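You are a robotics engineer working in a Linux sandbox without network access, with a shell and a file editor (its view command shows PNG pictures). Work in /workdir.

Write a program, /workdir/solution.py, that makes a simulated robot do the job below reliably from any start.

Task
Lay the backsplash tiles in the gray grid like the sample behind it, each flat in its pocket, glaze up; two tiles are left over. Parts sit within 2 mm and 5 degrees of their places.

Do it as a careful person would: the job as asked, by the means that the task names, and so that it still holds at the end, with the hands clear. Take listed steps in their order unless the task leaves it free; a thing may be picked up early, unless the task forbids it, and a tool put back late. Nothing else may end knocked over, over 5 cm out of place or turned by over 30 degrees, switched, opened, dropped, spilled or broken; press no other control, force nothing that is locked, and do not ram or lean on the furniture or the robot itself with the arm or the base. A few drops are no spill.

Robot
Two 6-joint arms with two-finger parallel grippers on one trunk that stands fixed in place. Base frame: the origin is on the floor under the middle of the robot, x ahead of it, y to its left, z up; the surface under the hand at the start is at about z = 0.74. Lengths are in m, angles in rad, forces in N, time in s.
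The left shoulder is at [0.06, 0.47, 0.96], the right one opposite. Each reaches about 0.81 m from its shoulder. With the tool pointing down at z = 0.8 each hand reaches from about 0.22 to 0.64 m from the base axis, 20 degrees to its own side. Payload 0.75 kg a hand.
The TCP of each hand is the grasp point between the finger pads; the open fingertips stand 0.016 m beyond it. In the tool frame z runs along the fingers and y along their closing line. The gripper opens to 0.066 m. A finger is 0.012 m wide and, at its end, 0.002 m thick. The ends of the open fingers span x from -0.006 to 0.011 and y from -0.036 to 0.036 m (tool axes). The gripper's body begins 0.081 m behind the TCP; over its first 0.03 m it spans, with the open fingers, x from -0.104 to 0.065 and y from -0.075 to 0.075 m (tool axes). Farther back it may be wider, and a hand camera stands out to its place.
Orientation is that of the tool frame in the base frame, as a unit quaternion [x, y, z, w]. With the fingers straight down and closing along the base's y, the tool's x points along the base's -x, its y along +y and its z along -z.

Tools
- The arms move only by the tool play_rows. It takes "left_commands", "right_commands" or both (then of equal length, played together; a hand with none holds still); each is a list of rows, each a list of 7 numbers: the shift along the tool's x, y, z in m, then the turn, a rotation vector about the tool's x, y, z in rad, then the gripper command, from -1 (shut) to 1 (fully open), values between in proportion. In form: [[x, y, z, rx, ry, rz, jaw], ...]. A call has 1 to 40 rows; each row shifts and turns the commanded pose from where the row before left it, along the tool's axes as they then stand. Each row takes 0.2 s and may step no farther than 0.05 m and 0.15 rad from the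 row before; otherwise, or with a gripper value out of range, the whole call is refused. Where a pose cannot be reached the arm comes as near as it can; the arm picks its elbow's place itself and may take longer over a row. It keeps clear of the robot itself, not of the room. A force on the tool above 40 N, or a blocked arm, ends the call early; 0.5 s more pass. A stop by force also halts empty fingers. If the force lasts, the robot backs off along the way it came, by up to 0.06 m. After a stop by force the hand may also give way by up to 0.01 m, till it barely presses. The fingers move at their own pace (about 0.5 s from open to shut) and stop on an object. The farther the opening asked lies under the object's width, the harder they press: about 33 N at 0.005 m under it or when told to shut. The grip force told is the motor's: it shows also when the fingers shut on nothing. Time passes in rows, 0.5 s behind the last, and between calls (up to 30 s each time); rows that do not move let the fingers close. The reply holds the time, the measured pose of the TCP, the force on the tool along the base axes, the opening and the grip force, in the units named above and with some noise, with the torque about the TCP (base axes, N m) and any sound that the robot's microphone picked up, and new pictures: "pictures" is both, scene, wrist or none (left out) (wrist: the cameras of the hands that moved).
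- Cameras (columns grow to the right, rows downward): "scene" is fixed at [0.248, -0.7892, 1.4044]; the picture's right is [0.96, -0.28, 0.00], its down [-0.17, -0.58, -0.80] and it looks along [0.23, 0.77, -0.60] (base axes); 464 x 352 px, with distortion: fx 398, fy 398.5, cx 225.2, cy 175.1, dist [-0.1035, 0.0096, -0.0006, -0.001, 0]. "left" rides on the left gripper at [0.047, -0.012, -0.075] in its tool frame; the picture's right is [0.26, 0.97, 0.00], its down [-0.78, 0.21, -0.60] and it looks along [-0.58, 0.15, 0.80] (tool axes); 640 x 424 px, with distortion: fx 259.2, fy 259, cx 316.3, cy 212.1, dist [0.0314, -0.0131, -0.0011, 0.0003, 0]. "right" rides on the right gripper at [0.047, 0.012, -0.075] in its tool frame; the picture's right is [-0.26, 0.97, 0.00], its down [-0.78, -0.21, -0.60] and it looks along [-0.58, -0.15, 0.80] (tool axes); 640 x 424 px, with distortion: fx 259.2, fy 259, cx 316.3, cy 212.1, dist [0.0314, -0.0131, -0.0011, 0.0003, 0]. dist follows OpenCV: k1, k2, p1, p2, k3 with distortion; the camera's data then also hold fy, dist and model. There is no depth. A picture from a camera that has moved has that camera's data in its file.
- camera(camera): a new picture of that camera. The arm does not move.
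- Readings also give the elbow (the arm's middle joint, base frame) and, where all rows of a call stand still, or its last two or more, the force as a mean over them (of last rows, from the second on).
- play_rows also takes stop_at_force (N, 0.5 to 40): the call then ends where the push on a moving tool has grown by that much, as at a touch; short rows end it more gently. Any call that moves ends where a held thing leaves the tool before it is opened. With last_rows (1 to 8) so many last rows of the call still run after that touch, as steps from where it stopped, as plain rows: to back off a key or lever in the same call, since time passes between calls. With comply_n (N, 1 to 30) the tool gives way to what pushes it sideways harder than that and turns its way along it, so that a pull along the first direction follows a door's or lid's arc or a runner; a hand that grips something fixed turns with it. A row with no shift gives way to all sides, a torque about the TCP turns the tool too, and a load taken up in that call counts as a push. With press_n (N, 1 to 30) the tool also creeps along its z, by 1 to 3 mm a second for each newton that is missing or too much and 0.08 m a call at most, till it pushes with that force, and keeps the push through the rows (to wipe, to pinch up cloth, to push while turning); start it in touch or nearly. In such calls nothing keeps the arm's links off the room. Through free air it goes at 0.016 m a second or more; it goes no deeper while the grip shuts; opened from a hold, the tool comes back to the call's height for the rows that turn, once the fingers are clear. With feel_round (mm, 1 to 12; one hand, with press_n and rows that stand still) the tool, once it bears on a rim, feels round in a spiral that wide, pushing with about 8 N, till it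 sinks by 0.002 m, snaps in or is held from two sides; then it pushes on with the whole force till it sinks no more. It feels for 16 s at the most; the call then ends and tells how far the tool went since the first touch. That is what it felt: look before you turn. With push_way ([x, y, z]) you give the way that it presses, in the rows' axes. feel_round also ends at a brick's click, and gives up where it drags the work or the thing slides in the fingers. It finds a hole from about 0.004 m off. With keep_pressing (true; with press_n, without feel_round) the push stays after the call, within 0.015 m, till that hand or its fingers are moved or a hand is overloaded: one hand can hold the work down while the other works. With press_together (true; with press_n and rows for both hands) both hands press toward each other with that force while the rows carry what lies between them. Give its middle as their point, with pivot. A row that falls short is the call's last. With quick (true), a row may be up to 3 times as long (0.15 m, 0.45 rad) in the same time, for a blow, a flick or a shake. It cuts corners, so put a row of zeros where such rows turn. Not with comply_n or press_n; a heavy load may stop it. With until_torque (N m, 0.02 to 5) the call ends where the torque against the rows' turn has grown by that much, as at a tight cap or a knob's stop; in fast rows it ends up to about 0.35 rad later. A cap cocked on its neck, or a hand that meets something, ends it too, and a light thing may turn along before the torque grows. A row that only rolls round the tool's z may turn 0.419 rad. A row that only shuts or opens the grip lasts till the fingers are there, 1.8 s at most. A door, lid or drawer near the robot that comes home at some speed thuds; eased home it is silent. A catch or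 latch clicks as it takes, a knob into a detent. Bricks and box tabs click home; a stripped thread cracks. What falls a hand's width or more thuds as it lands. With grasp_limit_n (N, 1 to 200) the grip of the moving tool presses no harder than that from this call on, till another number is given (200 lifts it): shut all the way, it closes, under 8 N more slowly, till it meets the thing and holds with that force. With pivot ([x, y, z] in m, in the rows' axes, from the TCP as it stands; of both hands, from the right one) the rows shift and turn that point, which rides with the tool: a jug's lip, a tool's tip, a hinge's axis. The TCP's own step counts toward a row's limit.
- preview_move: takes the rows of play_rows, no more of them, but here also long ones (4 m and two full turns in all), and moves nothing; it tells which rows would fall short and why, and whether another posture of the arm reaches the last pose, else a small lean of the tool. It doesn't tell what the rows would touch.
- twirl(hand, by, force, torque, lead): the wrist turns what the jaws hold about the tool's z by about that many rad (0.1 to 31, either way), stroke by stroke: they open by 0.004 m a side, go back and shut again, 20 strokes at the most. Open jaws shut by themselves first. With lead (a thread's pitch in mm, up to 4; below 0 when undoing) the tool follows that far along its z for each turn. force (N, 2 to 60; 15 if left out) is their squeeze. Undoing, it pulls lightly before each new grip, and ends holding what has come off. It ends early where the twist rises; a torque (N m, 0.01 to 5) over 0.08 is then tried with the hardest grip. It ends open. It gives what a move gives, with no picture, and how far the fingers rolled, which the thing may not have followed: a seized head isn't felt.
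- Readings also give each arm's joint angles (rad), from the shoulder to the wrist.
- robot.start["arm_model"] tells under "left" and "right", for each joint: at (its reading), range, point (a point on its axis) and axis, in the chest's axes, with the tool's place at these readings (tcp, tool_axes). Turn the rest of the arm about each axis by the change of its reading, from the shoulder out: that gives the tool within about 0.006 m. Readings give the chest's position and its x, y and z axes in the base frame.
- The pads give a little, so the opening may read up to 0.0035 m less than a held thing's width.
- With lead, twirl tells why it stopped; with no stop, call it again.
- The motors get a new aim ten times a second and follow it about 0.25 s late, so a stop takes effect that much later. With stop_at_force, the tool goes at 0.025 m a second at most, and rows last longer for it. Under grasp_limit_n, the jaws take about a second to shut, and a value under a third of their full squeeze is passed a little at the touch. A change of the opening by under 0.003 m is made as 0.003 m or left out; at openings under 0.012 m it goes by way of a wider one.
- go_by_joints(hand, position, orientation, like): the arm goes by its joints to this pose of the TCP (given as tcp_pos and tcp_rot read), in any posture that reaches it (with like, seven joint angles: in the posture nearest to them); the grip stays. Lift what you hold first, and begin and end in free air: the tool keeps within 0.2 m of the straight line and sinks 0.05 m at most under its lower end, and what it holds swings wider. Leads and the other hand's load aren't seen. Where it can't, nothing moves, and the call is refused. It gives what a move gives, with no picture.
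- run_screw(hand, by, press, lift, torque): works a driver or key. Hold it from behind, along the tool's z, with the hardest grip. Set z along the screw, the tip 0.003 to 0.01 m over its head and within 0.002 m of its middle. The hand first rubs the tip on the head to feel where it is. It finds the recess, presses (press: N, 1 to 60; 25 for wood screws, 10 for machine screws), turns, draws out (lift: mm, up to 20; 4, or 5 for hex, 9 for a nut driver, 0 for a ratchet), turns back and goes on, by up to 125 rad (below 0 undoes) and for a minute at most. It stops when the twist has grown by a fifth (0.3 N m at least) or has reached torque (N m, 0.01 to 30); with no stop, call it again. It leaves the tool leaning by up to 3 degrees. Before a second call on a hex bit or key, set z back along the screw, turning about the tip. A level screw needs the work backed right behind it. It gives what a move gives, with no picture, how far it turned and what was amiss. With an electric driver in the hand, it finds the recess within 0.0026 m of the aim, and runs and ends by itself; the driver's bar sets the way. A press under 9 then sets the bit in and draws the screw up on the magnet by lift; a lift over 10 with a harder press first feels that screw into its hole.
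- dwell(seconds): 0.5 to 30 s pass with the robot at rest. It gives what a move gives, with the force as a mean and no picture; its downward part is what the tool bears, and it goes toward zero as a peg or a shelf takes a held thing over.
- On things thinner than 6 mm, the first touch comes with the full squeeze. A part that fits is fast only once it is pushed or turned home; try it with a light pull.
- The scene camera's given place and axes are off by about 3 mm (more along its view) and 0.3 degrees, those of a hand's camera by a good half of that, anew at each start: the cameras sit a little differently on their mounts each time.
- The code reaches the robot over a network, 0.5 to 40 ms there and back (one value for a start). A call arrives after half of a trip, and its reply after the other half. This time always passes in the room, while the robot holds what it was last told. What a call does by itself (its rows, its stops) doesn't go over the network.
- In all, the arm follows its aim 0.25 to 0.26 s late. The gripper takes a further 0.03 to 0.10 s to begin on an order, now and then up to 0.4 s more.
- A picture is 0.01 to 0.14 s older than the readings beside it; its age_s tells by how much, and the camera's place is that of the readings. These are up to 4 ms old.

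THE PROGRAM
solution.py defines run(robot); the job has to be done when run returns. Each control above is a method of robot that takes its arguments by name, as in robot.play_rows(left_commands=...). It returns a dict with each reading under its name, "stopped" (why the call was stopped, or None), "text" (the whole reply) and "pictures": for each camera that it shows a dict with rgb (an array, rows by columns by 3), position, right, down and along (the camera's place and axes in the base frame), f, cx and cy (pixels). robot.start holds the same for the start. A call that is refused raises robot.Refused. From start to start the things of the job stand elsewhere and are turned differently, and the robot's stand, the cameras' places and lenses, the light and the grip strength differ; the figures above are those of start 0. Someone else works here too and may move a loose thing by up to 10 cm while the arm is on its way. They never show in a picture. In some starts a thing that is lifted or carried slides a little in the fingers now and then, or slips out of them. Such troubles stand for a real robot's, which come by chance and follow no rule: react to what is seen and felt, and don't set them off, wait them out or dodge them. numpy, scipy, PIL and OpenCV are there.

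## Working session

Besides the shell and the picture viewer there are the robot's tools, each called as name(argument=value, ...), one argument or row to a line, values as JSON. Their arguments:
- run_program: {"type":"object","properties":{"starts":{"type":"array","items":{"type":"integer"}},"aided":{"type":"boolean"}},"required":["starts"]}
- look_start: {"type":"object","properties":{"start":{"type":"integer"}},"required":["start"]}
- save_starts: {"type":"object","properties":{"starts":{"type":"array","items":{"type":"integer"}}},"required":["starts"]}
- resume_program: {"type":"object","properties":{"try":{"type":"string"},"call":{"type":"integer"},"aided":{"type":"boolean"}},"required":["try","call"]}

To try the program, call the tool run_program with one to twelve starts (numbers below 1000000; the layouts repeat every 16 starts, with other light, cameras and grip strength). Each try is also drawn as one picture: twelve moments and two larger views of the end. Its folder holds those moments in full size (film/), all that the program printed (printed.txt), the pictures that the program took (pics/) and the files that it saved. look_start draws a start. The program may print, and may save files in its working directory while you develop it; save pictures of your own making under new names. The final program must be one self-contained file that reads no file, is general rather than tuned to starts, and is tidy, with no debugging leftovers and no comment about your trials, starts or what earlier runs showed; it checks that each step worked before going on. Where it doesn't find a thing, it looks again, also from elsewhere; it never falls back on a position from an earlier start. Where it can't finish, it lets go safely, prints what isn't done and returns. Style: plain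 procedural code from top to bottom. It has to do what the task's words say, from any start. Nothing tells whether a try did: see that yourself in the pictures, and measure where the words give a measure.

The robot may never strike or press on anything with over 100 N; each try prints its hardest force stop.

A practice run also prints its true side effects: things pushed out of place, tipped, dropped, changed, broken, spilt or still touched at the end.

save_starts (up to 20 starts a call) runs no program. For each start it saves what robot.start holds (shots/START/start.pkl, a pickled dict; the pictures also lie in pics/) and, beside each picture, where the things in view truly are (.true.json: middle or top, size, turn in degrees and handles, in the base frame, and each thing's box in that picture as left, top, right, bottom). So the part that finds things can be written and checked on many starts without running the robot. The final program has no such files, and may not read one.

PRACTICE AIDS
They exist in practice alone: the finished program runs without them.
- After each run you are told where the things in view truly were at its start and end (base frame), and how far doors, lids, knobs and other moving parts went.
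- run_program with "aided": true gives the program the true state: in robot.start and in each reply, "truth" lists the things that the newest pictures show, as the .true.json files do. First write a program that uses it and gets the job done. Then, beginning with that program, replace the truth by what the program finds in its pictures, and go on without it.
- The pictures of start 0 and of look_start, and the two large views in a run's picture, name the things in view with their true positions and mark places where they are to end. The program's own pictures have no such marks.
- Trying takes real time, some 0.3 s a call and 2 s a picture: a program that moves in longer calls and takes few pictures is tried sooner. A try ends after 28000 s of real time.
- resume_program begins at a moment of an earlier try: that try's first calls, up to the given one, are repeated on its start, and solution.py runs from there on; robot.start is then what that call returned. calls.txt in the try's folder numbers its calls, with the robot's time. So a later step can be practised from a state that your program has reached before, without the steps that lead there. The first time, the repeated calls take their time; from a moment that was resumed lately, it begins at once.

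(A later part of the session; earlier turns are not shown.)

View /workdir/dev/m.png

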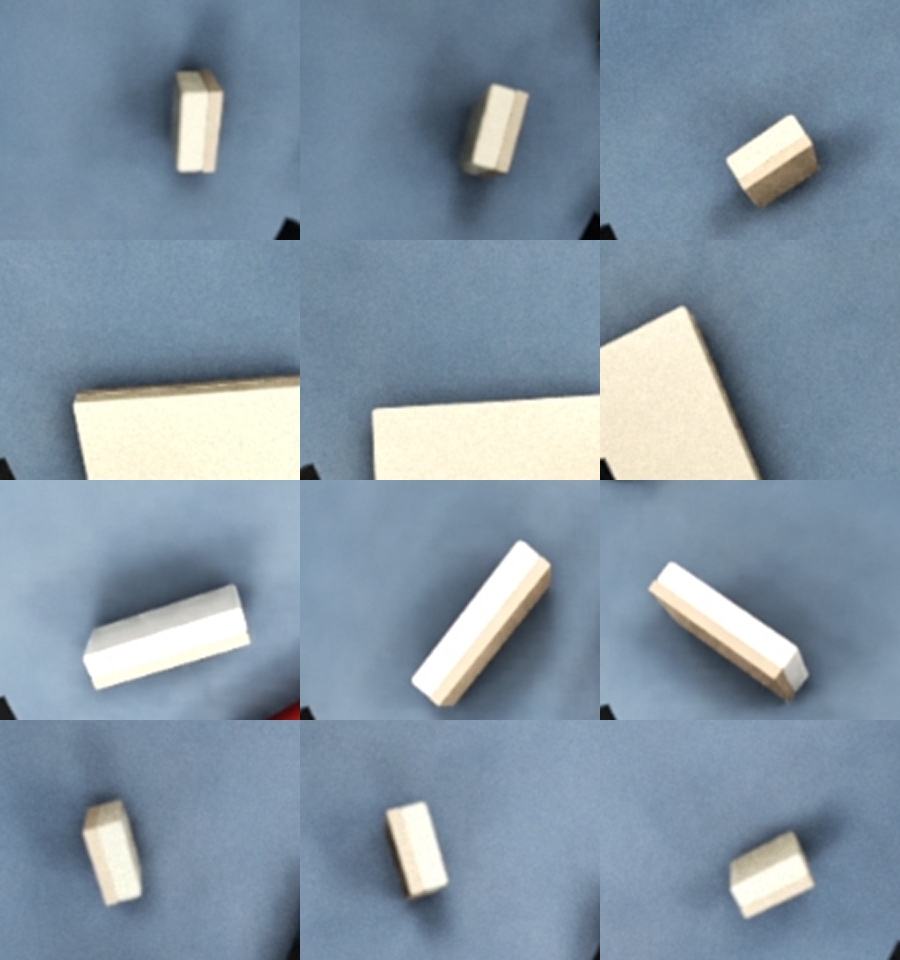

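```bash
cd /workdir; wc -l src/*.py; cat src/a_base.py src/b_vision.py
```

```text
   131 src/a_base.py
   537 src/b_vision.py
   253 src/c_arm.py
   252 src/d_plan.py
   218 src/e_survey.py
   648 src/f_work.py
    99 src/g_run.py
  2138 total
"""Lay the backsplash tiles in the grid like the sample."""
import cv2
import numpy as np
from scipy.optimize import least_squares, linear_sum_assignment
from scipy.spatial.transform import Rotation

# ---------------------------------------------------------------- the work
TABLE = 0.74
THICK = 0.012                       # of a tile, and of the grid's board
FLOOR = TABLE + THICK               # the pockets' floor
RIB = 0.004                         # the ribs' height
PITCH, GROUT = 0.028, 0.003
BOARD = np.array([0.124, 0.068])    # half sizes of the grid
# The grid's pockets: column, row (0 is the sample's top row), width and height in cells.
POCKETS = [(0, 0, 3, 2), (3, 0, 1, 2), (4, 0, 2, 2), (6, 0, 2, 1), (6, 1, 2, 2), (0, 2, 1, 2),
           (1, 2, 2, 2), (3, 2, 2, 1), (5, 2, 1, 1), (3, 3, 3, 1), (6, 3, 1, 1), (7, 3, 1, 1)]
SPARE = 2                           # tiles that are left over
SAMPLE_MIDDLE, SAMPLE_SLOPE = 0.069, np.radians(60)     # its mosaic's middle above the table, and its slope

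# ---------------------------------------------------------------- the robot
SIDE = {"left": 1, "right": -1}
UPPER, OFFSET, FORE, HAND = 0.3, 0.06, 0.3, 0.1997
LOW = np.array([-3.054, -1.815, 0.035, -3.054, 0.12, -3.054])       # the wrist stays bent: straight, it may flip
HIGH = np.array([3.054, 1.2217, 3.107, 3.054, 2.199, 3.054])
FLANGE = np.array([[0, 0, 1], [0, 1, 0], [-1, 0, 0.0]])
OPEN = 0.066
# One finger in the tool frame, y from its pad: two convex hulls, and three straight edges of its outline.
FINGER = [np.array([[10.8, 0, 16.6], [10.8, 1.2, 16.6], [1.5, 0, 16.2], [21, 5, -38], [21, 21, -38],
                    [-35, 12, -64], [-20, 5, -48], [10, 34, -64]]) / 1000,
          np.array([[28, 4, -40], [26, 34, -42], [31, 5, -54], [33, 21, -53], [25, 3.5, -64], [27, 21, -62],
                    [0, 6, -68], [0, 30, -66], [-10, 9, -50]]) / 1000]
FINGER_EDGES = np.array([[[8.73, 1.85, 16.18], [14.55, 13.42, -12.0], [1000, 1000, 0]],
                         [[8.5, 0.12, 16.53], [3.4, 0.02, 16.32], [0, -1000, 0]],
                         [[-1.8, 0.18, 13.77], [-10.72, 2.54, -12.0], [0, -1000, 0]]]) / 1000
TIP = np.array([0.0015, 0, 0.0162])     # the corner of a fingertip that is lowest when the hand leans
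FINGER_END = np.array([[rear + part * (11 - rear), y, z] for rear, thick, z in ((1.5, 2, 16.3), (-3, 4, 11), (-5, 6.5, 5))
                       for part in (0, 0.5, 1) for y in (0.5, thick)]) / 1000


# ---------------------------------------------------------------- geometry
SIDES = np.array([[1.0, 0, 0], [0, 1, 0], [-1, 0, 0], [0, -1, 0]])      # a rectangle's outward normals


def rx(a):
    return np.array([[1, 0, 0], [0, np.cos(a), -np.sin(a)], [0, np.sin(a), np.cos(a)]])


def ry(a):
    return np.array([[np.cos(a), 0, np.sin(a)], [0, 1, 0], [-np.sin(a), 0, np.cos(a)]])


def rz(a):
    return np.array([[np.cos(a), -np.sin(a), 0], [np.sin(a), np.cos(a), 0], [0, 0, 1]])


def pose(R=np.eye(3), p=(0, 0, 0)):
    T = np.eye(4)
    T[:3, :3], T[:3, 3] = R, p
    return T


def flat(x, y, yaw, z):
    return pose(rz(yaw), (x, y, z))


def yaw_of(T):
    return np.arctan2(T[1, 0], T[0, 0])


def on_table(T, z):
    return flat(T[0, 3], T[1, 3], yaw_of(T), z)


def raised(T, dz):
    return pose(p=(0, 0, dz)) @ T


def corners(half, z=-THICK):
    return np.array([[a * half[0], b * half[1], z] for a in (-1, 1) for b in (-1, 1)])


def inv(T):
    return pose(T[:3, :3].T, -T[:3, :3].T @ T[:3, 3])


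def carry(T, points):
    return points @ T[:3, :3].T + T[:3, 3]


def twist(x):
    """The pose for a shift and a rotation vector."""
    return pose(cv2.Rodrigues(np.array(x[3:], float))[0], x[:3])


def untwist(T):
    return np.r_[T[:3, 3], Rotation.from_matrix(T[:3, :3]).as_rotvec()]


def wrap(a, period=2 * np.pi):
    return (a + period / 2) % period - period / 2


def leaning(heading, tilt):
    """The tool's axes with its x toward heading and the fingers leaning that way by tilt."""
    return rz(heading) @ ry(-tilt) @ np.diag([1.0, -1, -1])


def shoulder(hand):
    return np.array([0.06, 0.47 * SIDE[hand], 0.96])


def forward(hand, q):
    s = SIDE[hand]
    upper = rz(-s * q[0]) @ ry(q[1])
    fore = upper @ ry(q[2] - np.pi / 2)
    R = fore @ rx(-s * q[3]) @ ry(q[4]) @ rx(-s * q[5]) @ FLANGE
    return pose(R, shoulder(hand) + upper @ [OFFSET, 0, UPPER] + FORE * fore[:, 0] + HAND * R[:, 2])


def inverse(hand, T, near=None):
    """Joint angles for a tool pose. Beyond reach they are those of the stretched arm, outside the limits."""
    s = SIDE[hand]
    w = T[:3, 3] - HAND * T[:3, 2] - shoulder(hand)
    turn, r, d, link = np.arctan2(w[1], w[0]), np.hypot(w[0], w[1]), np.linalg.norm(w), np.hypot(OFFSET, UPPER)
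    rise = np.arctan2(w[2], r) + np.arccos(min(1.0, (link ** 2 + d ** 2 - FORE ** 2) / (2 * link * d)))
    lift = np.arctan2(UPPER, OFFSET) - rise
    dip = -np.arctan2(w[2] - link * np.sin(rise), r - link * np.cos(rise))
    M = (rz(turn) @ ry(dip)).T @ T[:3, :3] @ FLANGE.T
    q = np.array([-s * turn, lift, dip - lift + np.pi / 2, -s * np.arctan2(M[1, 0], -M[2, 0]),
                  np.arccos(np.clip(M[0, 0], -1, 1)), -s * np.arctan2(M[0, 1], M[0, 2])])
    return q if near is None else near + wrap(q - near)


# ---------------------------------------------------------------- pictures
def camera_pose(picture):
    axes = np.array([picture["right"], picture["down"], picture["along"]]).T
    return pose(Rotation.from_matrix(axes).as_matrix(), picture["position"])


def project(view, points):
    """Pixels of points given in the camera's frame."""
    z = np.maximum(points[..., 2], 0.002)
    x, y = np.clip(points[..., 0] / z, -9, 9), np.clip(points[..., 1] / z, -9, 9)
    k1, k2, p1, p2, k3 = view["dist"]
    r2 = np.minimum(x * x + y * y, 2.6)
    gain = 1 + r2 * (k1 + r2 * (k2 + r2 * k3))
    return np.stack([view["f"] * (x * gain + 2 * p1 * x * y + p2 * (r2 + 2 * x * x)) + view["cx"],
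                     view["fy"] * (y * gain + p1 * (r2 + 2 * y * y) + 2 * p2 * x * y) + view["cy"]], -1)


def sample(image, pixels, how=cv2.INTER_LINEAR):
    shape = pixels.shape[:-1]
    grid = np.clip(pixels, -1e4, 1e4).astype(np.float32).reshape(-1, shape[-1], 2)
    return cv2.remap(image, grid, None, how, borderMode=cv2.BORDER_CONSTANT).reshape(shape + image.shape[2:])


def make_view(picture, mount=None, width=0.0):
    """A picture, with each pixel's distance from the fingers and the frame."""
    view = {key: picture[key] for key in ("f", "fy", "cx", "cy", "dist")}
    view["colour"] = picture["rgb"].astype(np.float32)
    view["gray"] = view["colour"].mean(2)
    view["vivid"] = view["colour"] @ np.float32([[0.33, -1, -0.5], [0.33, 0, 1], [0.33, 1, -0.5]])
    free = np.ones(view["gray"].shape, np.uint8)
    free[[0, -1]] = free[:, [0, -1]] = 0
    for hull in FINGER if mount is not None else []:
        for side in (-1, 1):
            pixels = project(view, carry(inv(mount), (hull + [0, width / 2, 0]) * [1, side, 1]))
            cv2.fillConvexPoly(free, cv2.convexHull(pixels.round().astype(np.int32)), 0)
    view["free"] = cv2.distanceTransform(free, cv2.DIST_L2, 3)
    return view


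def edges_in_picture(view, T, points, along, across):
    """Edge points of a model at T in the camera's frame: their pixels, tangents and normals."""
    seen = carry(T, points)
    pixel = project(view, seen)
    tangent = project(view, carry(T, points + along * 1e-3)) - pixel
    tangent /= np.linalg.norm(tangent, axis=1, keepdims=True) + 1e-9
    normal = tangent[:, ::-1] * [1, -1]
    normal *= np.where(((project(view, carry(T, points + across * 1e-3)) - pixel) * normal).sum(1) < 0, -1, 1)[:, None]
    return seen, pixel, tangent, normal


def profiles(image, pixel, tangent, normal, reach):
    """The image across each edge point, every half pixel from -reach to reach."""
    steps = np.arange(-reach, reach + 0.01, 0.5)
    line = pixel[:, None] + steps[None, :, None] * normal[:, None]
    return sum(sample(image, line + k * tangent[:, None], cv2.INTER_CUBIC) for k in range(-2, 3)) / 5


def rises(image, pixel, tangent, normal, reach):
    """By how much the image gets brighter along each normal, every half pixel from -reach to reach."""
    profile = profiles(image, pixel, tangent, normal, reach + 1)
    return profile[:, 4:] - profile[:, :-4]


def peaks(response, reach):
    """Place and height of the peak in each row that lies within reach of its middle, near ones preferred."""
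    steps = (np.arange(response.shape[1]) - response.shape[1] // 2) / 2
    peak = (response[:, 1:-1] >= response[:, :-2]) & (response[:, 1:-1] >= response[:, 2:]) & (abs(steps[1:-1]) <= reach)
    i = 1 + np.argmax((response * np.exp(-0.5 * (steps / reach) ** 2))[:, 1:-1] * peak, 1)
    rows = np.arange(len(response))
    a, b, c = response[rows, i - 1], response[rows, i], response[rows, i + 1]
    return steps[i] + 0.5 * np.clip(0.5 * (a - c) / np.minimum(a - 2 * b + c, -1e-6), -1, 1), b * peak[rows, i - 1]


def pixel_shifts(view, T, points, normal):
    """How far edge points move along their normals for a twist of the model in its own frame."""
    seen = carry(T, points)
    push = np.stack([((project(view, seen + e * 1e-5) - project(view, seen - e * 1e-5)) * normal).sum(1) / 2e-5
                     for e in T[:3, :3].T], 1)
    return np.hstack([push, np.cross(points, push)])


def vote(J, response, spread):
    """The twist within twice the spread that puts the most edge points on edges."""
    pull = np.sqrt(np.mean(J ** 2, 0)) * spread
    counts = np.clip((2.5 * pull).astype(int), 0, 12)
    while np.prod(2 * counts + 1) > 20000:
        counts[counts.argmax()] -= 1
    trials = np.stack(np.meshgrid(*[np.arange(-n, n + 1) * 2 / max(n, 1) for n in counts]), -1).reshape(-1, len(counts))
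    response = np.pad(cv2.GaussianBlur(np.clip(response, 0, 1), (7, 1), 1.2), ((0, 0), (1, 1)))
    thin = slice(0, None, 1 + len(J) // 250)
    columns = np.clip(np.float32(2 * trials) @ np.float32(J[thin] * spread).T + response.shape[1] / 2, 0, response.shape[1] - 1)
    score = response[thin][np.arange(columns.shape[1]), columns.astype(np.int16)].sum(1)
    return trials[np.argmax(score * (1 - 0.01 * (trials ** 2).sum(1)))] * spread


def fit_edges(measure, T, spread, reaches, search=None):
    """Move a model from T till its edges lie on those that measure(T, reach) shows.

    spread tells how far it may be from T, and ends with the spreads of any further unknowns of the model.
    search, in pixels, adds a first vote of all edges together. Returns the pose, the share and number of
    edge points that agree, and how sharply they fix the pose."""
    expected, spread = T, np.asarray(spread, float)
    prior, failed = np.diag(1 / spread ** 2), dict(pose=T, share=0.0, least=0.0, count=0, sharp=np.zeros((6, 6)))
    if search:
        J, response, weight = measure(T, search)
        if len(J) < 8:
            return failed
        T = T @ twist(vote(J[:, :6], np.clip(response, 0, 1) * weight[:, None], spread[:6]))
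    for reach in reaches:
        J, response, weight = measure(T, np.ceil(reach) + 1)
        if len(J) < 8:
            return failed
        offset, height = peaks(response, reach)
        strength = np.clip(height, 0, 1) * (height > 0.25) * weight
        back, step = np.r_[untwist(inv(T) @ expected), 0 * spread[6:]], 0 * spread
        for scale in (2 * reach, reach / 2, reach / 2, reach / 3, reach / 3):
            trust = 4 * strength / (1 + ((offset - J @ step) / scale) ** 2) ** 2
            sharp = J.T @ (J * trust[:, None])
            step = np.linalg.solve(sharp + prior, J.T @ (trust * offset) + prior @ back)
        T = T @ twist(step[:6])
    agree = (strength > 0) & (abs(offset - J @ step) < 0.8 / np.sqrt(np.minimum(weight, 1)))
    crosswise = abs(J[:, 0]) > abs(J[:, 1])
    return dict(pose=T, share=weight[agree].sum() / weight.sum(), count=agree.sum(), sharp=sharp[:6, :6] / 4, agree=agree,
                least=min(weight[agree & part].sum() / (weight[part].sum() + 0.3) for part in (crosswise, ~crosswise)))


def hidden(eye, points, tiles, margin=0.0008):
    """Which points lie behind tiles, given as (pose of the top's middle, half sizes)."""
    out = np.zeros(len(points), bool)
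    for T, half in tiles:
        start, ends = carry(inv(T), eye), carry(inv(T), points)
        way = np.where(abs(ends - start) < 1e-9, 1e-9, ends - start)
        a = (np.r_[-half - margin, -THICK] - start) / way
        b = (np.r_[half + margin, margin] - start) / way
        out |= np.minimum(a, b).max(1) < np.minimum(np.maximum(a, b).min(1), 1)
    return out


def fit_mount(views, nominal):
    """Where the camera truly sits on the hand, from the outline of the open fingers."""
    parts = np.linspace(0.05, 1, 8)[:, None]
    lines = [np.vstack([edge[:2] + [0, OPEN / 2, 0], edge[2]]) * [1, side, 1]
             for edge in FINGER_EDGES for side in (-1, 1)]
    points = np.vstack([a + parts * (b - a) for a, b, _ in lines])
    along = np.vstack([0 * parts + (b - a) / np.linalg.norm(b - a) for a, b, _ in lines])
    across = np.vstack([0 * parts + out for _, _, out in lines])
    image = np.log(np.mean([view["gray"] for view in views], 0) + 40)

    def measure(T, reach):
        _, pixel, tangent, normal = edges_in_picture(views[0], T, points, along, across)
        return (pixel_shifts(views[0], T, points, normal), rises(image, pixel, tangent, normal, reach) / 0.5,
                np.full(len(points), 2.5))

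    fit = fit_edges(measure, inv(nominal), [0.002] * 3 + [0.003] * 3, (16, 12, 8, 5, 3, 2, 2))
    return inv(fit["pose"]) if fit["share"] > 0.6 else None


# ---------------------------------------------------------------- seeing the grid
def half_size(shape):
    return (np.array(shape) * PITCH - GROUT) / 2


def seat(k):
    """A tile in pocket k: its top's middle in the grid's frame (origin amid the floor), and its half sizes."""
    column, row, width, height = POCKETS[k]
    return pose(p=((column + width / 2 - 4) * PITCH, (2 - row - height / 2) * PITCH, THICK)), half_size((width, height))


def cell_owners():
    """The pocket that each cell belongs to, with a border of -1."""
    owner = np.full((10, 6), -1)
    for k, (column, row, width, height) in enumerate(POCKETS):
        owner[column + 1:column + width + 1, row + 1:row + height + 1] = k
    return owner


def rib_points(parts):
    """Points on the ribs in the grid's frame, at these parts of each cell's side, and the ribs' directions."""
    owner, found = cell_owners(), []
    for column in range(9):
        for row in range(5):
            for part in parts:
                if owner[column, row + 1] != owner[column + 1, row + 1]:
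                    found.append([column - 4, 2 - row - part, 0, 0, 1, 0])
                if owner[column + 1, row] != owner[column + 1, row + 1]:
< truncated lines 328-423 >
...om_above(view, frame, np.arange(-0.14 - span, 0.14 + span, cell),
                                   np.arange(-0.085 - span, 0.085 + span, cell))
        shown = shown.astype(np.float32)
        image = shown * cv2.GaussianBlur(colour.min(2) * shown / 255, (0, 0), 1) / (cv2.GaussianBlur(shown, (0, 0), 1) + 1e-6)
        n, light, model = match(shown, ones) + 1, match(image, ones), match(shown, pattern)
        scatter = (np.maximum(match(image ** 2, ones) - light ** 2 / n, 0.01)
                   * np.maximum(match(shown, pattern ** 2) - model ** 2 / n, 0.01))
        score = (match(image, pattern) - light * model / n) / np.sqrt(scatter) * (n / pattern.size) ** 0.25
        row, column = np.unravel_index(score.argmax(), score.shape)
        found.append((score.max(), frame @ pose(p=(column * cell - span, row * cell - span, 0))))
    return [T for _, T in sorted(found, key=lambda entry: -entry[0])[:count]]


# ---------------------------------------------------------------- seeing tiles
INSET = 0.0005          # the glaze ends this far inside a tile's sides
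ROUNDING = 0.001        # of its edges
SHAPES = [(1, 1), (2, 1), (2, 2), (3, 1), (3, 2)]
BARE = np.array([-0.52, 0.01, 0.22])        # the looks of a tile's unglazed back
TAN = np.array([-0.16, 0, -0.11])           # the way in which they differ from those of the pale glazes


def hues(colour):
    """Blue against red, and green against both: these stay the same in light and shade."""
    r, g, b = np.moveaxis(np.log(colour + 8), -1, 0)
    return np.stack([b - r, 2 * g - r - b], -1)


def looks(colour, table):
    """Hues and brightness beside the table's in the same picture: alike for all cameras."""
    return np.concatenate([hues(colour) - hues(table), 0.6 * np.log((colour.mean(-1, keepdims=True) + 8) / (table.mean() + 8))], -1)


def tile_edges(eye, half):
    """The outline of a tile's top as seen from eye: points, directions, outward normals, sides."""
    points, along, outward, sides = [], [], [], []
    for side, out in enumerate(SIDES):
        way = np.cross(out, [0, 0, 1.0])
        length, reach = abs(way[:2]) @ half - 0.003, abs(out[:2]) @ half - INSET - ROUNDING
        parts = np.linspace(-length, length, int(6 + 200 * length))[:, None]
        rim = min(np.arctan2(eye[2], reach - eye @ out), 1.2)
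        points.append(out * (reach + ROUNDING * np.sin(rim)) + parts * way + [0, 0, ROUNDING * (np.cos(rim) - 1)])
        along.append(0 * parts + way)
        outward.append(0 * parts + out)
        sides += [side] * len(parts)
    return np.vstack(points), np.vstack(along), np.vstack(outward), np.array(sides)


def glaze_edges(view, T, half, reach, others=()):
    """Where the glaze of a tile at T in the camera's frame ends, round its outline.

    Besides the twist, the outline may swell: it seems wider or narrower by the glaze and the light."""
    points, along, outward, sides = tile_edges(inv(T)[:3, 3], half)
    seen, pixel, tangent, normal = edges_in_picture(view, T, points, along, outward)
    ok = (sample(view["free"], pixel) > 4) & (seen[:, 2] > 0.02) & ~hidden(np.zeros(3), seen, others)
    if not ok.any():
        return np.zeros((0, 7)), np.zeros((0, int(4 * reach) + 1)), sides[ok]
    profile = profiles(view["vivid"], pixel[ok], tangent[ok], normal[ok], reach + 3)
    slope = np.linalg.norm(profile[:, 8:-4] - profile[:, 4:-8], axis=2)
    strayed = np.maximum.accumulate(np.linalg.norm(profile - profile[:, :2].mean(1, keepdims=True), axis=2), 1)
    J = pixel_shifts(view, T, points[ok], normal[ok])
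    return (np.c_[J, (J[:, :3] * outward[ok]).sum(1)], slope / 26 / (1 + (strayed[:, 2:-10] / 35) ** 2), sides[ok])


def fit_tile(views, T, half, spread, reaches=(3, 2, 2), search=None, others=()):
    """A tile's pose in the room from one or more views, with the share of each side that is seen where it should be."""
    last = {}

    def measure(T, reach):
        parts = [glaze_edges(view, inv(view["pose"]) @ T, half, reach,
                             [(inv(view["pose"]) @ place, size) for place, size in others]) for view in views]
        J, response, last["sides"] = [np.concatenate(part) for part in zip(*parts)]
        return J, response, np.ones(len(J))

    fit = fit_edges(measure, T, [*spread, 0.00012], reaches, search)
    fit["sides"] = np.zeros(4)
    if fit["count"]:
        full = np.bincount(tile_edges(np.ones(3), half)[3])
        fit["sides"] = np.bincount(last["sides"][fit["agree"]], minlength=4) / full / len(views)
    return fit


def glaze_colour(view, T, half):
    """The middle colour of a tile's top, or None where too little of it is seen."""
    X, Y = np.meshgrid(*[np.linspace(-0.7 * size, 0.7 * size, 7) for size in half])
    pixel = project(view, carry(inv(view["pose"]) @ T, np.stack([X, Y, 0 * X], -1)))
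    shown = sample(view["free"], pixel) > 3
    return np.median(sample(view["colour"], pixel)[shown], 0) if shown.sum() > 12 else None


def side_tint(view, T, half, table):
    """The hues of the glaze on a tile's sides, summed by their widths in pixels, and that sum of widths.

    Pale glazes differ there even where their tops are washed out."""
    eye, total = (inv(T) @ view["pose"])[:3, 3], np.zeros(3)
    for out in SIDES:
        way = np.cross(out, [0, 0, 1.0])
        middle = out * (abs(out[:2]) @ half) - [0, 0, 0.004]
        width = 0.006 * view["f"] * ((eye - middle) @ out) / ((eye - middle) ** 2).sum()
        pixel = project(view, carry(inv(view["pose"]) @ T, middle + np.linspace(-0.6, 0.6, 11)[:, None] * way * (abs(way[:2]) @ half)))
        if width > 1.4 and (sample(view["free"], pixel) > 3).all():
            total += width * np.r_[hues(np.median(sample(view["colour"], pixel), 0)) - hues(table), 1]
    return total


def table_colour(view):
    """The table's colour in this picture: the commonest of its bluish hues."""
    colour = cv2.blur(view["colour"], (5, 5))[::4, ::4][view["free"][::4, ::4] > 5]
    colour = colour[(colour.mean(1) > 50) & (colour[:, 2] > 1.15 * colour[:, 0]) & (colour[:, 2] > 1.05 * colour[:, 1])]
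    return np.median(colour[colour.mean(1) >= np.median(colour.mean(1))], 0) if len(colour) > 50 else None


def patches(view, table, cell=0.001):
    """Patches on the table that have about a tile's size: their poses and half sizes.

    Those of a hue far from the table's come first. Black glaze mirrors the room and differs from it least."""
    eye, unlike, whole = view["pose"][:3, 3], 9, True
    span = min(0.38, 2 * (eye[2] - TABLE))
    xs, ys = [np.arange(max(at - span, low), at + span, cell) for at, low in zip(eye + 0.05 * view["pose"][:3, 2], (0.15, -1))]
    for z in (TABLE + 0.001, FLOOR):
        colour, shown = from_above(view, inv(view["pose"]) @ pose(p=(0, 0, z)), xs, ys)
        unlike, whole = np.minimum(unlike, np.linalg.norm(hues(cv2.blur(colour, (3, 3))) - hues(table), axis=2)), whole & shown
    found = []
    for least in (0.24, 0.17, 0.12, 0.08):
        solid = cv2.morphologyEx(np.uint8((unlike > least) & whole), cv2.MORPH_OPEN, np.ones((7, 7)))
        for outline in cv2.findContours(solid, cv2.RETR_LIST, cv2.CHAIN_APPROX_NONE)[0]:
            (column, row), sizes, angle = cv2.minAreaRect(outline)
            yaw = np.radians(angle + 90 * (sizes[1] > sizes[0]))
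            sizes = np.sort(sizes)[::-1] * cell
            half = min(map(half_size, SHAPES), key=lambda half: abs(2 * half - sizes).max())
            if abs(2 * half - sizes).max() < 0.011:
                found.append((flat(xs[0] + column * cell, ys[0] + row * cell, yaw, FLOOR), half))
    return found


def overlap(a, b):
    """Whether the middle of one of two tiles lies on the other."""
    return any((abs(inv(one["pose"]) @ other["pose"])[:2, 3] < one["half"] + 0.006).all() for one, other in ((a, b), (b, a)))


def loose_tiles(view):
    """Tiles that lie free on the table and show all four sides."""
    table, found = table_colour(view), []
    for T, half in [] if table is None else patches(view, table):
        if any(overlap(dict(pose=T, half=half), tile) for tile in found):
            continue
        fit = fit_tile([view], T, half, [0.003, 0.003, 0.002, 0.005, 0.005, 0.1], (4, 3, 2, 2))
        colour = glaze_colour(view, fit["pose"], half)
        if fit["sides"].min() > 0.35 and fit["share"] > 0.7 and colour is not None and np.linalg.norm(looks(colour, table)) > 0.15:
            found.append(dict(pose=on_table(fit["pose"], FLOOR), half=half, looks=looks(colour, table),
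                              tint=side_tint(view, fit["pose"], half, table), shade=colour.min() / 255,
                              weight=fit["share"] / ((T[:3, 3] - view["pose"][:3, 3]) ** 2).sum()))
    return found


def top_looks(views, T, half):
    """The looks of the top of a tile at T, in each view that shows it."""
    seen = [(glaze_colour(view, T, half), table_colour(view)) for view in views]
    return [looks(colour, table) for colour, table in seen if colour is not None and table is not None]


def off_colour(views, T, tile):
    """How unlike the tile's glaze the top of a tile at T looks, in the view where it does least."""
    return min((np.linalg.norm(seen - tile["looks"]) for seen in top_looks(views, T, tile["half"])), default=9)


def likely_places(views, tile, spot, count, cell=0.0015):
    """Where round a spot the views show a patch with the tile's colour and outline, at any height that it may lie at."""
    steps, found = np.arange(-0.12, 0.12, cell), []
    a, b = (tile["half"] / cell).round().astype(int)
    views = [(view, table_colour(view)) for view in views]
    for z in FLOOR + np.arange(0, 0.025, 0.006):
        for yaw in np.arange(0, np.pi / (1 + (a == b)), np.pi / 24):
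            frame, total = flat(*spot[:2], yaw, z), 0
            for view, table in views:
                colour, shown = from_above(view, inv(view["pose"]) @ frame, steps, steps)
                like = 0.5 if table is None else np.exp(-((looks(colour, table) - tile["looks"]) ** 2).sum(2) / 0.25)
                slopes = [np.minimum(np.linalg.norm(cv2.Sobel(colour, cv2.CV_32F, *way), axis=2) / 160, 1) for way in ((1, 0), (0, 1))]
                total = total + shown * np.array(np.broadcast_arrays(1, like, slopes[0] - slopes[1], slopes[1] - slopes[0]))
            like, upright, level = np.float32(total[1:] / (total[0] + 0.3))
            inside = cv2.blur(like * (1 - abs(upright)), (2 * a - 5, 2 * b - 5))
            upright = cv2.blur(cv2.dilate(np.maximum(upright, 0), np.ones((1, 3))), (1, 2 * b - 3))
            level = cv2.blur(cv2.dilate(np.maximum(level, 0), np.ones((3, 1))), (2 * a - 3, 1))
            sides = np.array([np.roll(upright, a, 1), np.roll(upright, -a, 1), np.roll(level, b, 0), np.roll(level, -b, 0)])
            score = inside * (sides.mean(0) + sides.min(0))
            rows, columns = np.nonzero((score == cv2.dilate(score, np.ones((9, 9)))) & (score > 0.08))
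            found += [(score[row, column], frame @ pose(p=(steps[column], steps[row], 0))) for row, column in zip(rows, columns)]
    places = []
    for _, T in sorted(found, key=lambda entry: -entry[0]):
        if len(places) < count and sum(np.linalg.norm(T[:2, 3] - other[:2, 3]) < 0.01 for other in places) < 3:
            places.append(T)
    return places


# ---------------------------------------------------------------- seeing the sample
def mosaic_of(stand):
    return stand @ pose(rx(SAMPLE_SLOPE), (0, 0, SAMPLE_MIDDLE))


def search_sample(view, guess):
    """The likeliest places of the sample's stand: the picture is even within each tile of the mosaic, and differs between them."""
    columns, rows = [part.ravel() for part in np.meshgrid(np.arange(0.27, 8, 0.5), np.arange(0.27, 4, 0.5))]
    member = np.eye(len(POCKETS), dtype=np.float32)[cell_owners()[columns.astype(int) + 1, rows.astype(int) + 1]]
    points = np.stack([columns - 4, 2 - rows, 0 * rows], 1) * PITCH
    across = 0.005 * np.cross(RIB_WAYS, [0, 0, 1.0])
    pairs = np.unique([owners_at(RIB_POINTS + across), owners_at(RIB_POINTS - across)], axis=1)
    pairs = pairs[:, pairs.min(0) >= 0]
    image, eye = cv2.blur(view["colour"], (3, 3)), inv(view["pose"])

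    def best_near(place, spans, cell, turn, count):
        X, Y = [part.ravel() for part in np.meshgrid(*[at + np.arange(-span, span + 1e-6, cell) for at, span in zip(place, spans[:2])])]
        shifts, found = np.stack([X, Y, 0 * X], 1) @ eye[:3, :3].T, []
        for yaw in place[2] + np.arange(-spans[2], spans[2] + 1e-6, turn):
            pixel = project(view, (carry(eye @ mosaic_of(flat(0, 0, yaw, TABLE)), points) + shifts[:, None]).astype(np.float32))
            shown = (sample(view["free"], pixel) > 3).astype(np.float32)
            colour, size = sample(image, pixel).transpose(2, 0, 1) * shown, shown @ member
            mean = colour @ member / (size + 1e-3)
            within = ((colour ** 2 @ member / (size + 1e-3) - mean ** 2).sum(0) * size).sum(1) / (size.sum(1) + 1e-3)
            between = np.minimum(((mean[..., pairs[0]] - mean[..., pairs[1]]) ** 2).sum(0), 8000) * (size[:, pairs].min(1) > 1)
            score = between.mean(1) / (within + 1500)
            found += [(score[n], X[n], Y[n], yaw) for n in np.argsort(-score)[:count]]
        return [entry[1:] for entry in sorted(found, reverse=True)[:count]]

    places = best_near((0.72, 0, -np.pi / 2), (0.2, 0.26, 0.78), 0.01, 0.13, 3) + [(*guess[:2, 3], yaw_of(guess))]
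    return [flat(*best_near(place, (0.012, 0.012, 0.12), 0.002, 0.03, 1)[0], TABLE) for place in places]


def fit_sample(view, stand):
    """The mosaic's pose in the room, from its tiles' outlines."""
    def measure(T, reach):
        parts = []
        for k in range(len(POCKETS)):
            middle = raised(seat(k)[0], -THICK)
            J, response, _ = glaze_edges(view, inv(view["pose"]) @ T @ middle, seat(k)[1] + INSET, reach)
            J[:, 3:6] += np.cross(middle[:3, 3], J[:, :3])
            parts.append((J, response, np.ones(len(J))))
        return [np.concatenate(part) for part in zip(*parts)]

    return dict(fit_edges(measure, mosaic_of(stand), [0.003, 0.003, 0.003, 0.03, 0.03, 0.02, 0.0005], (4, 3, 2, 2)), stand=stand)


def find_sample(view, guess):
    """The best fit of the sample, or None where the view doesn't show it."""
    fit = max((fit_sample(view, stand) for stand in search_sample(view, guess)), key=lambda fit: fit["count"] * fit["share"])
    return fit if fit["count"] > 220 and fit["share"] > 0.66 else None


def sample_colours(view, mosaic):
    """The sample's tiles that this view shows well clear of the fingers, by pocket: their looks, and whether they are washed out."""
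    table, found = table_colour(view), {}
    for k in range(len(POCKETS)):
        middle, half = seat(k)
        colour = glaze_colour(dict(view, free=view["free"] - 6), mosaic @ raised(middle, -THICK), half * 0.8)
        if colour is not None and table is not None:
            found[k] = looks(colour, table), colour.min() > 240
    return found
```

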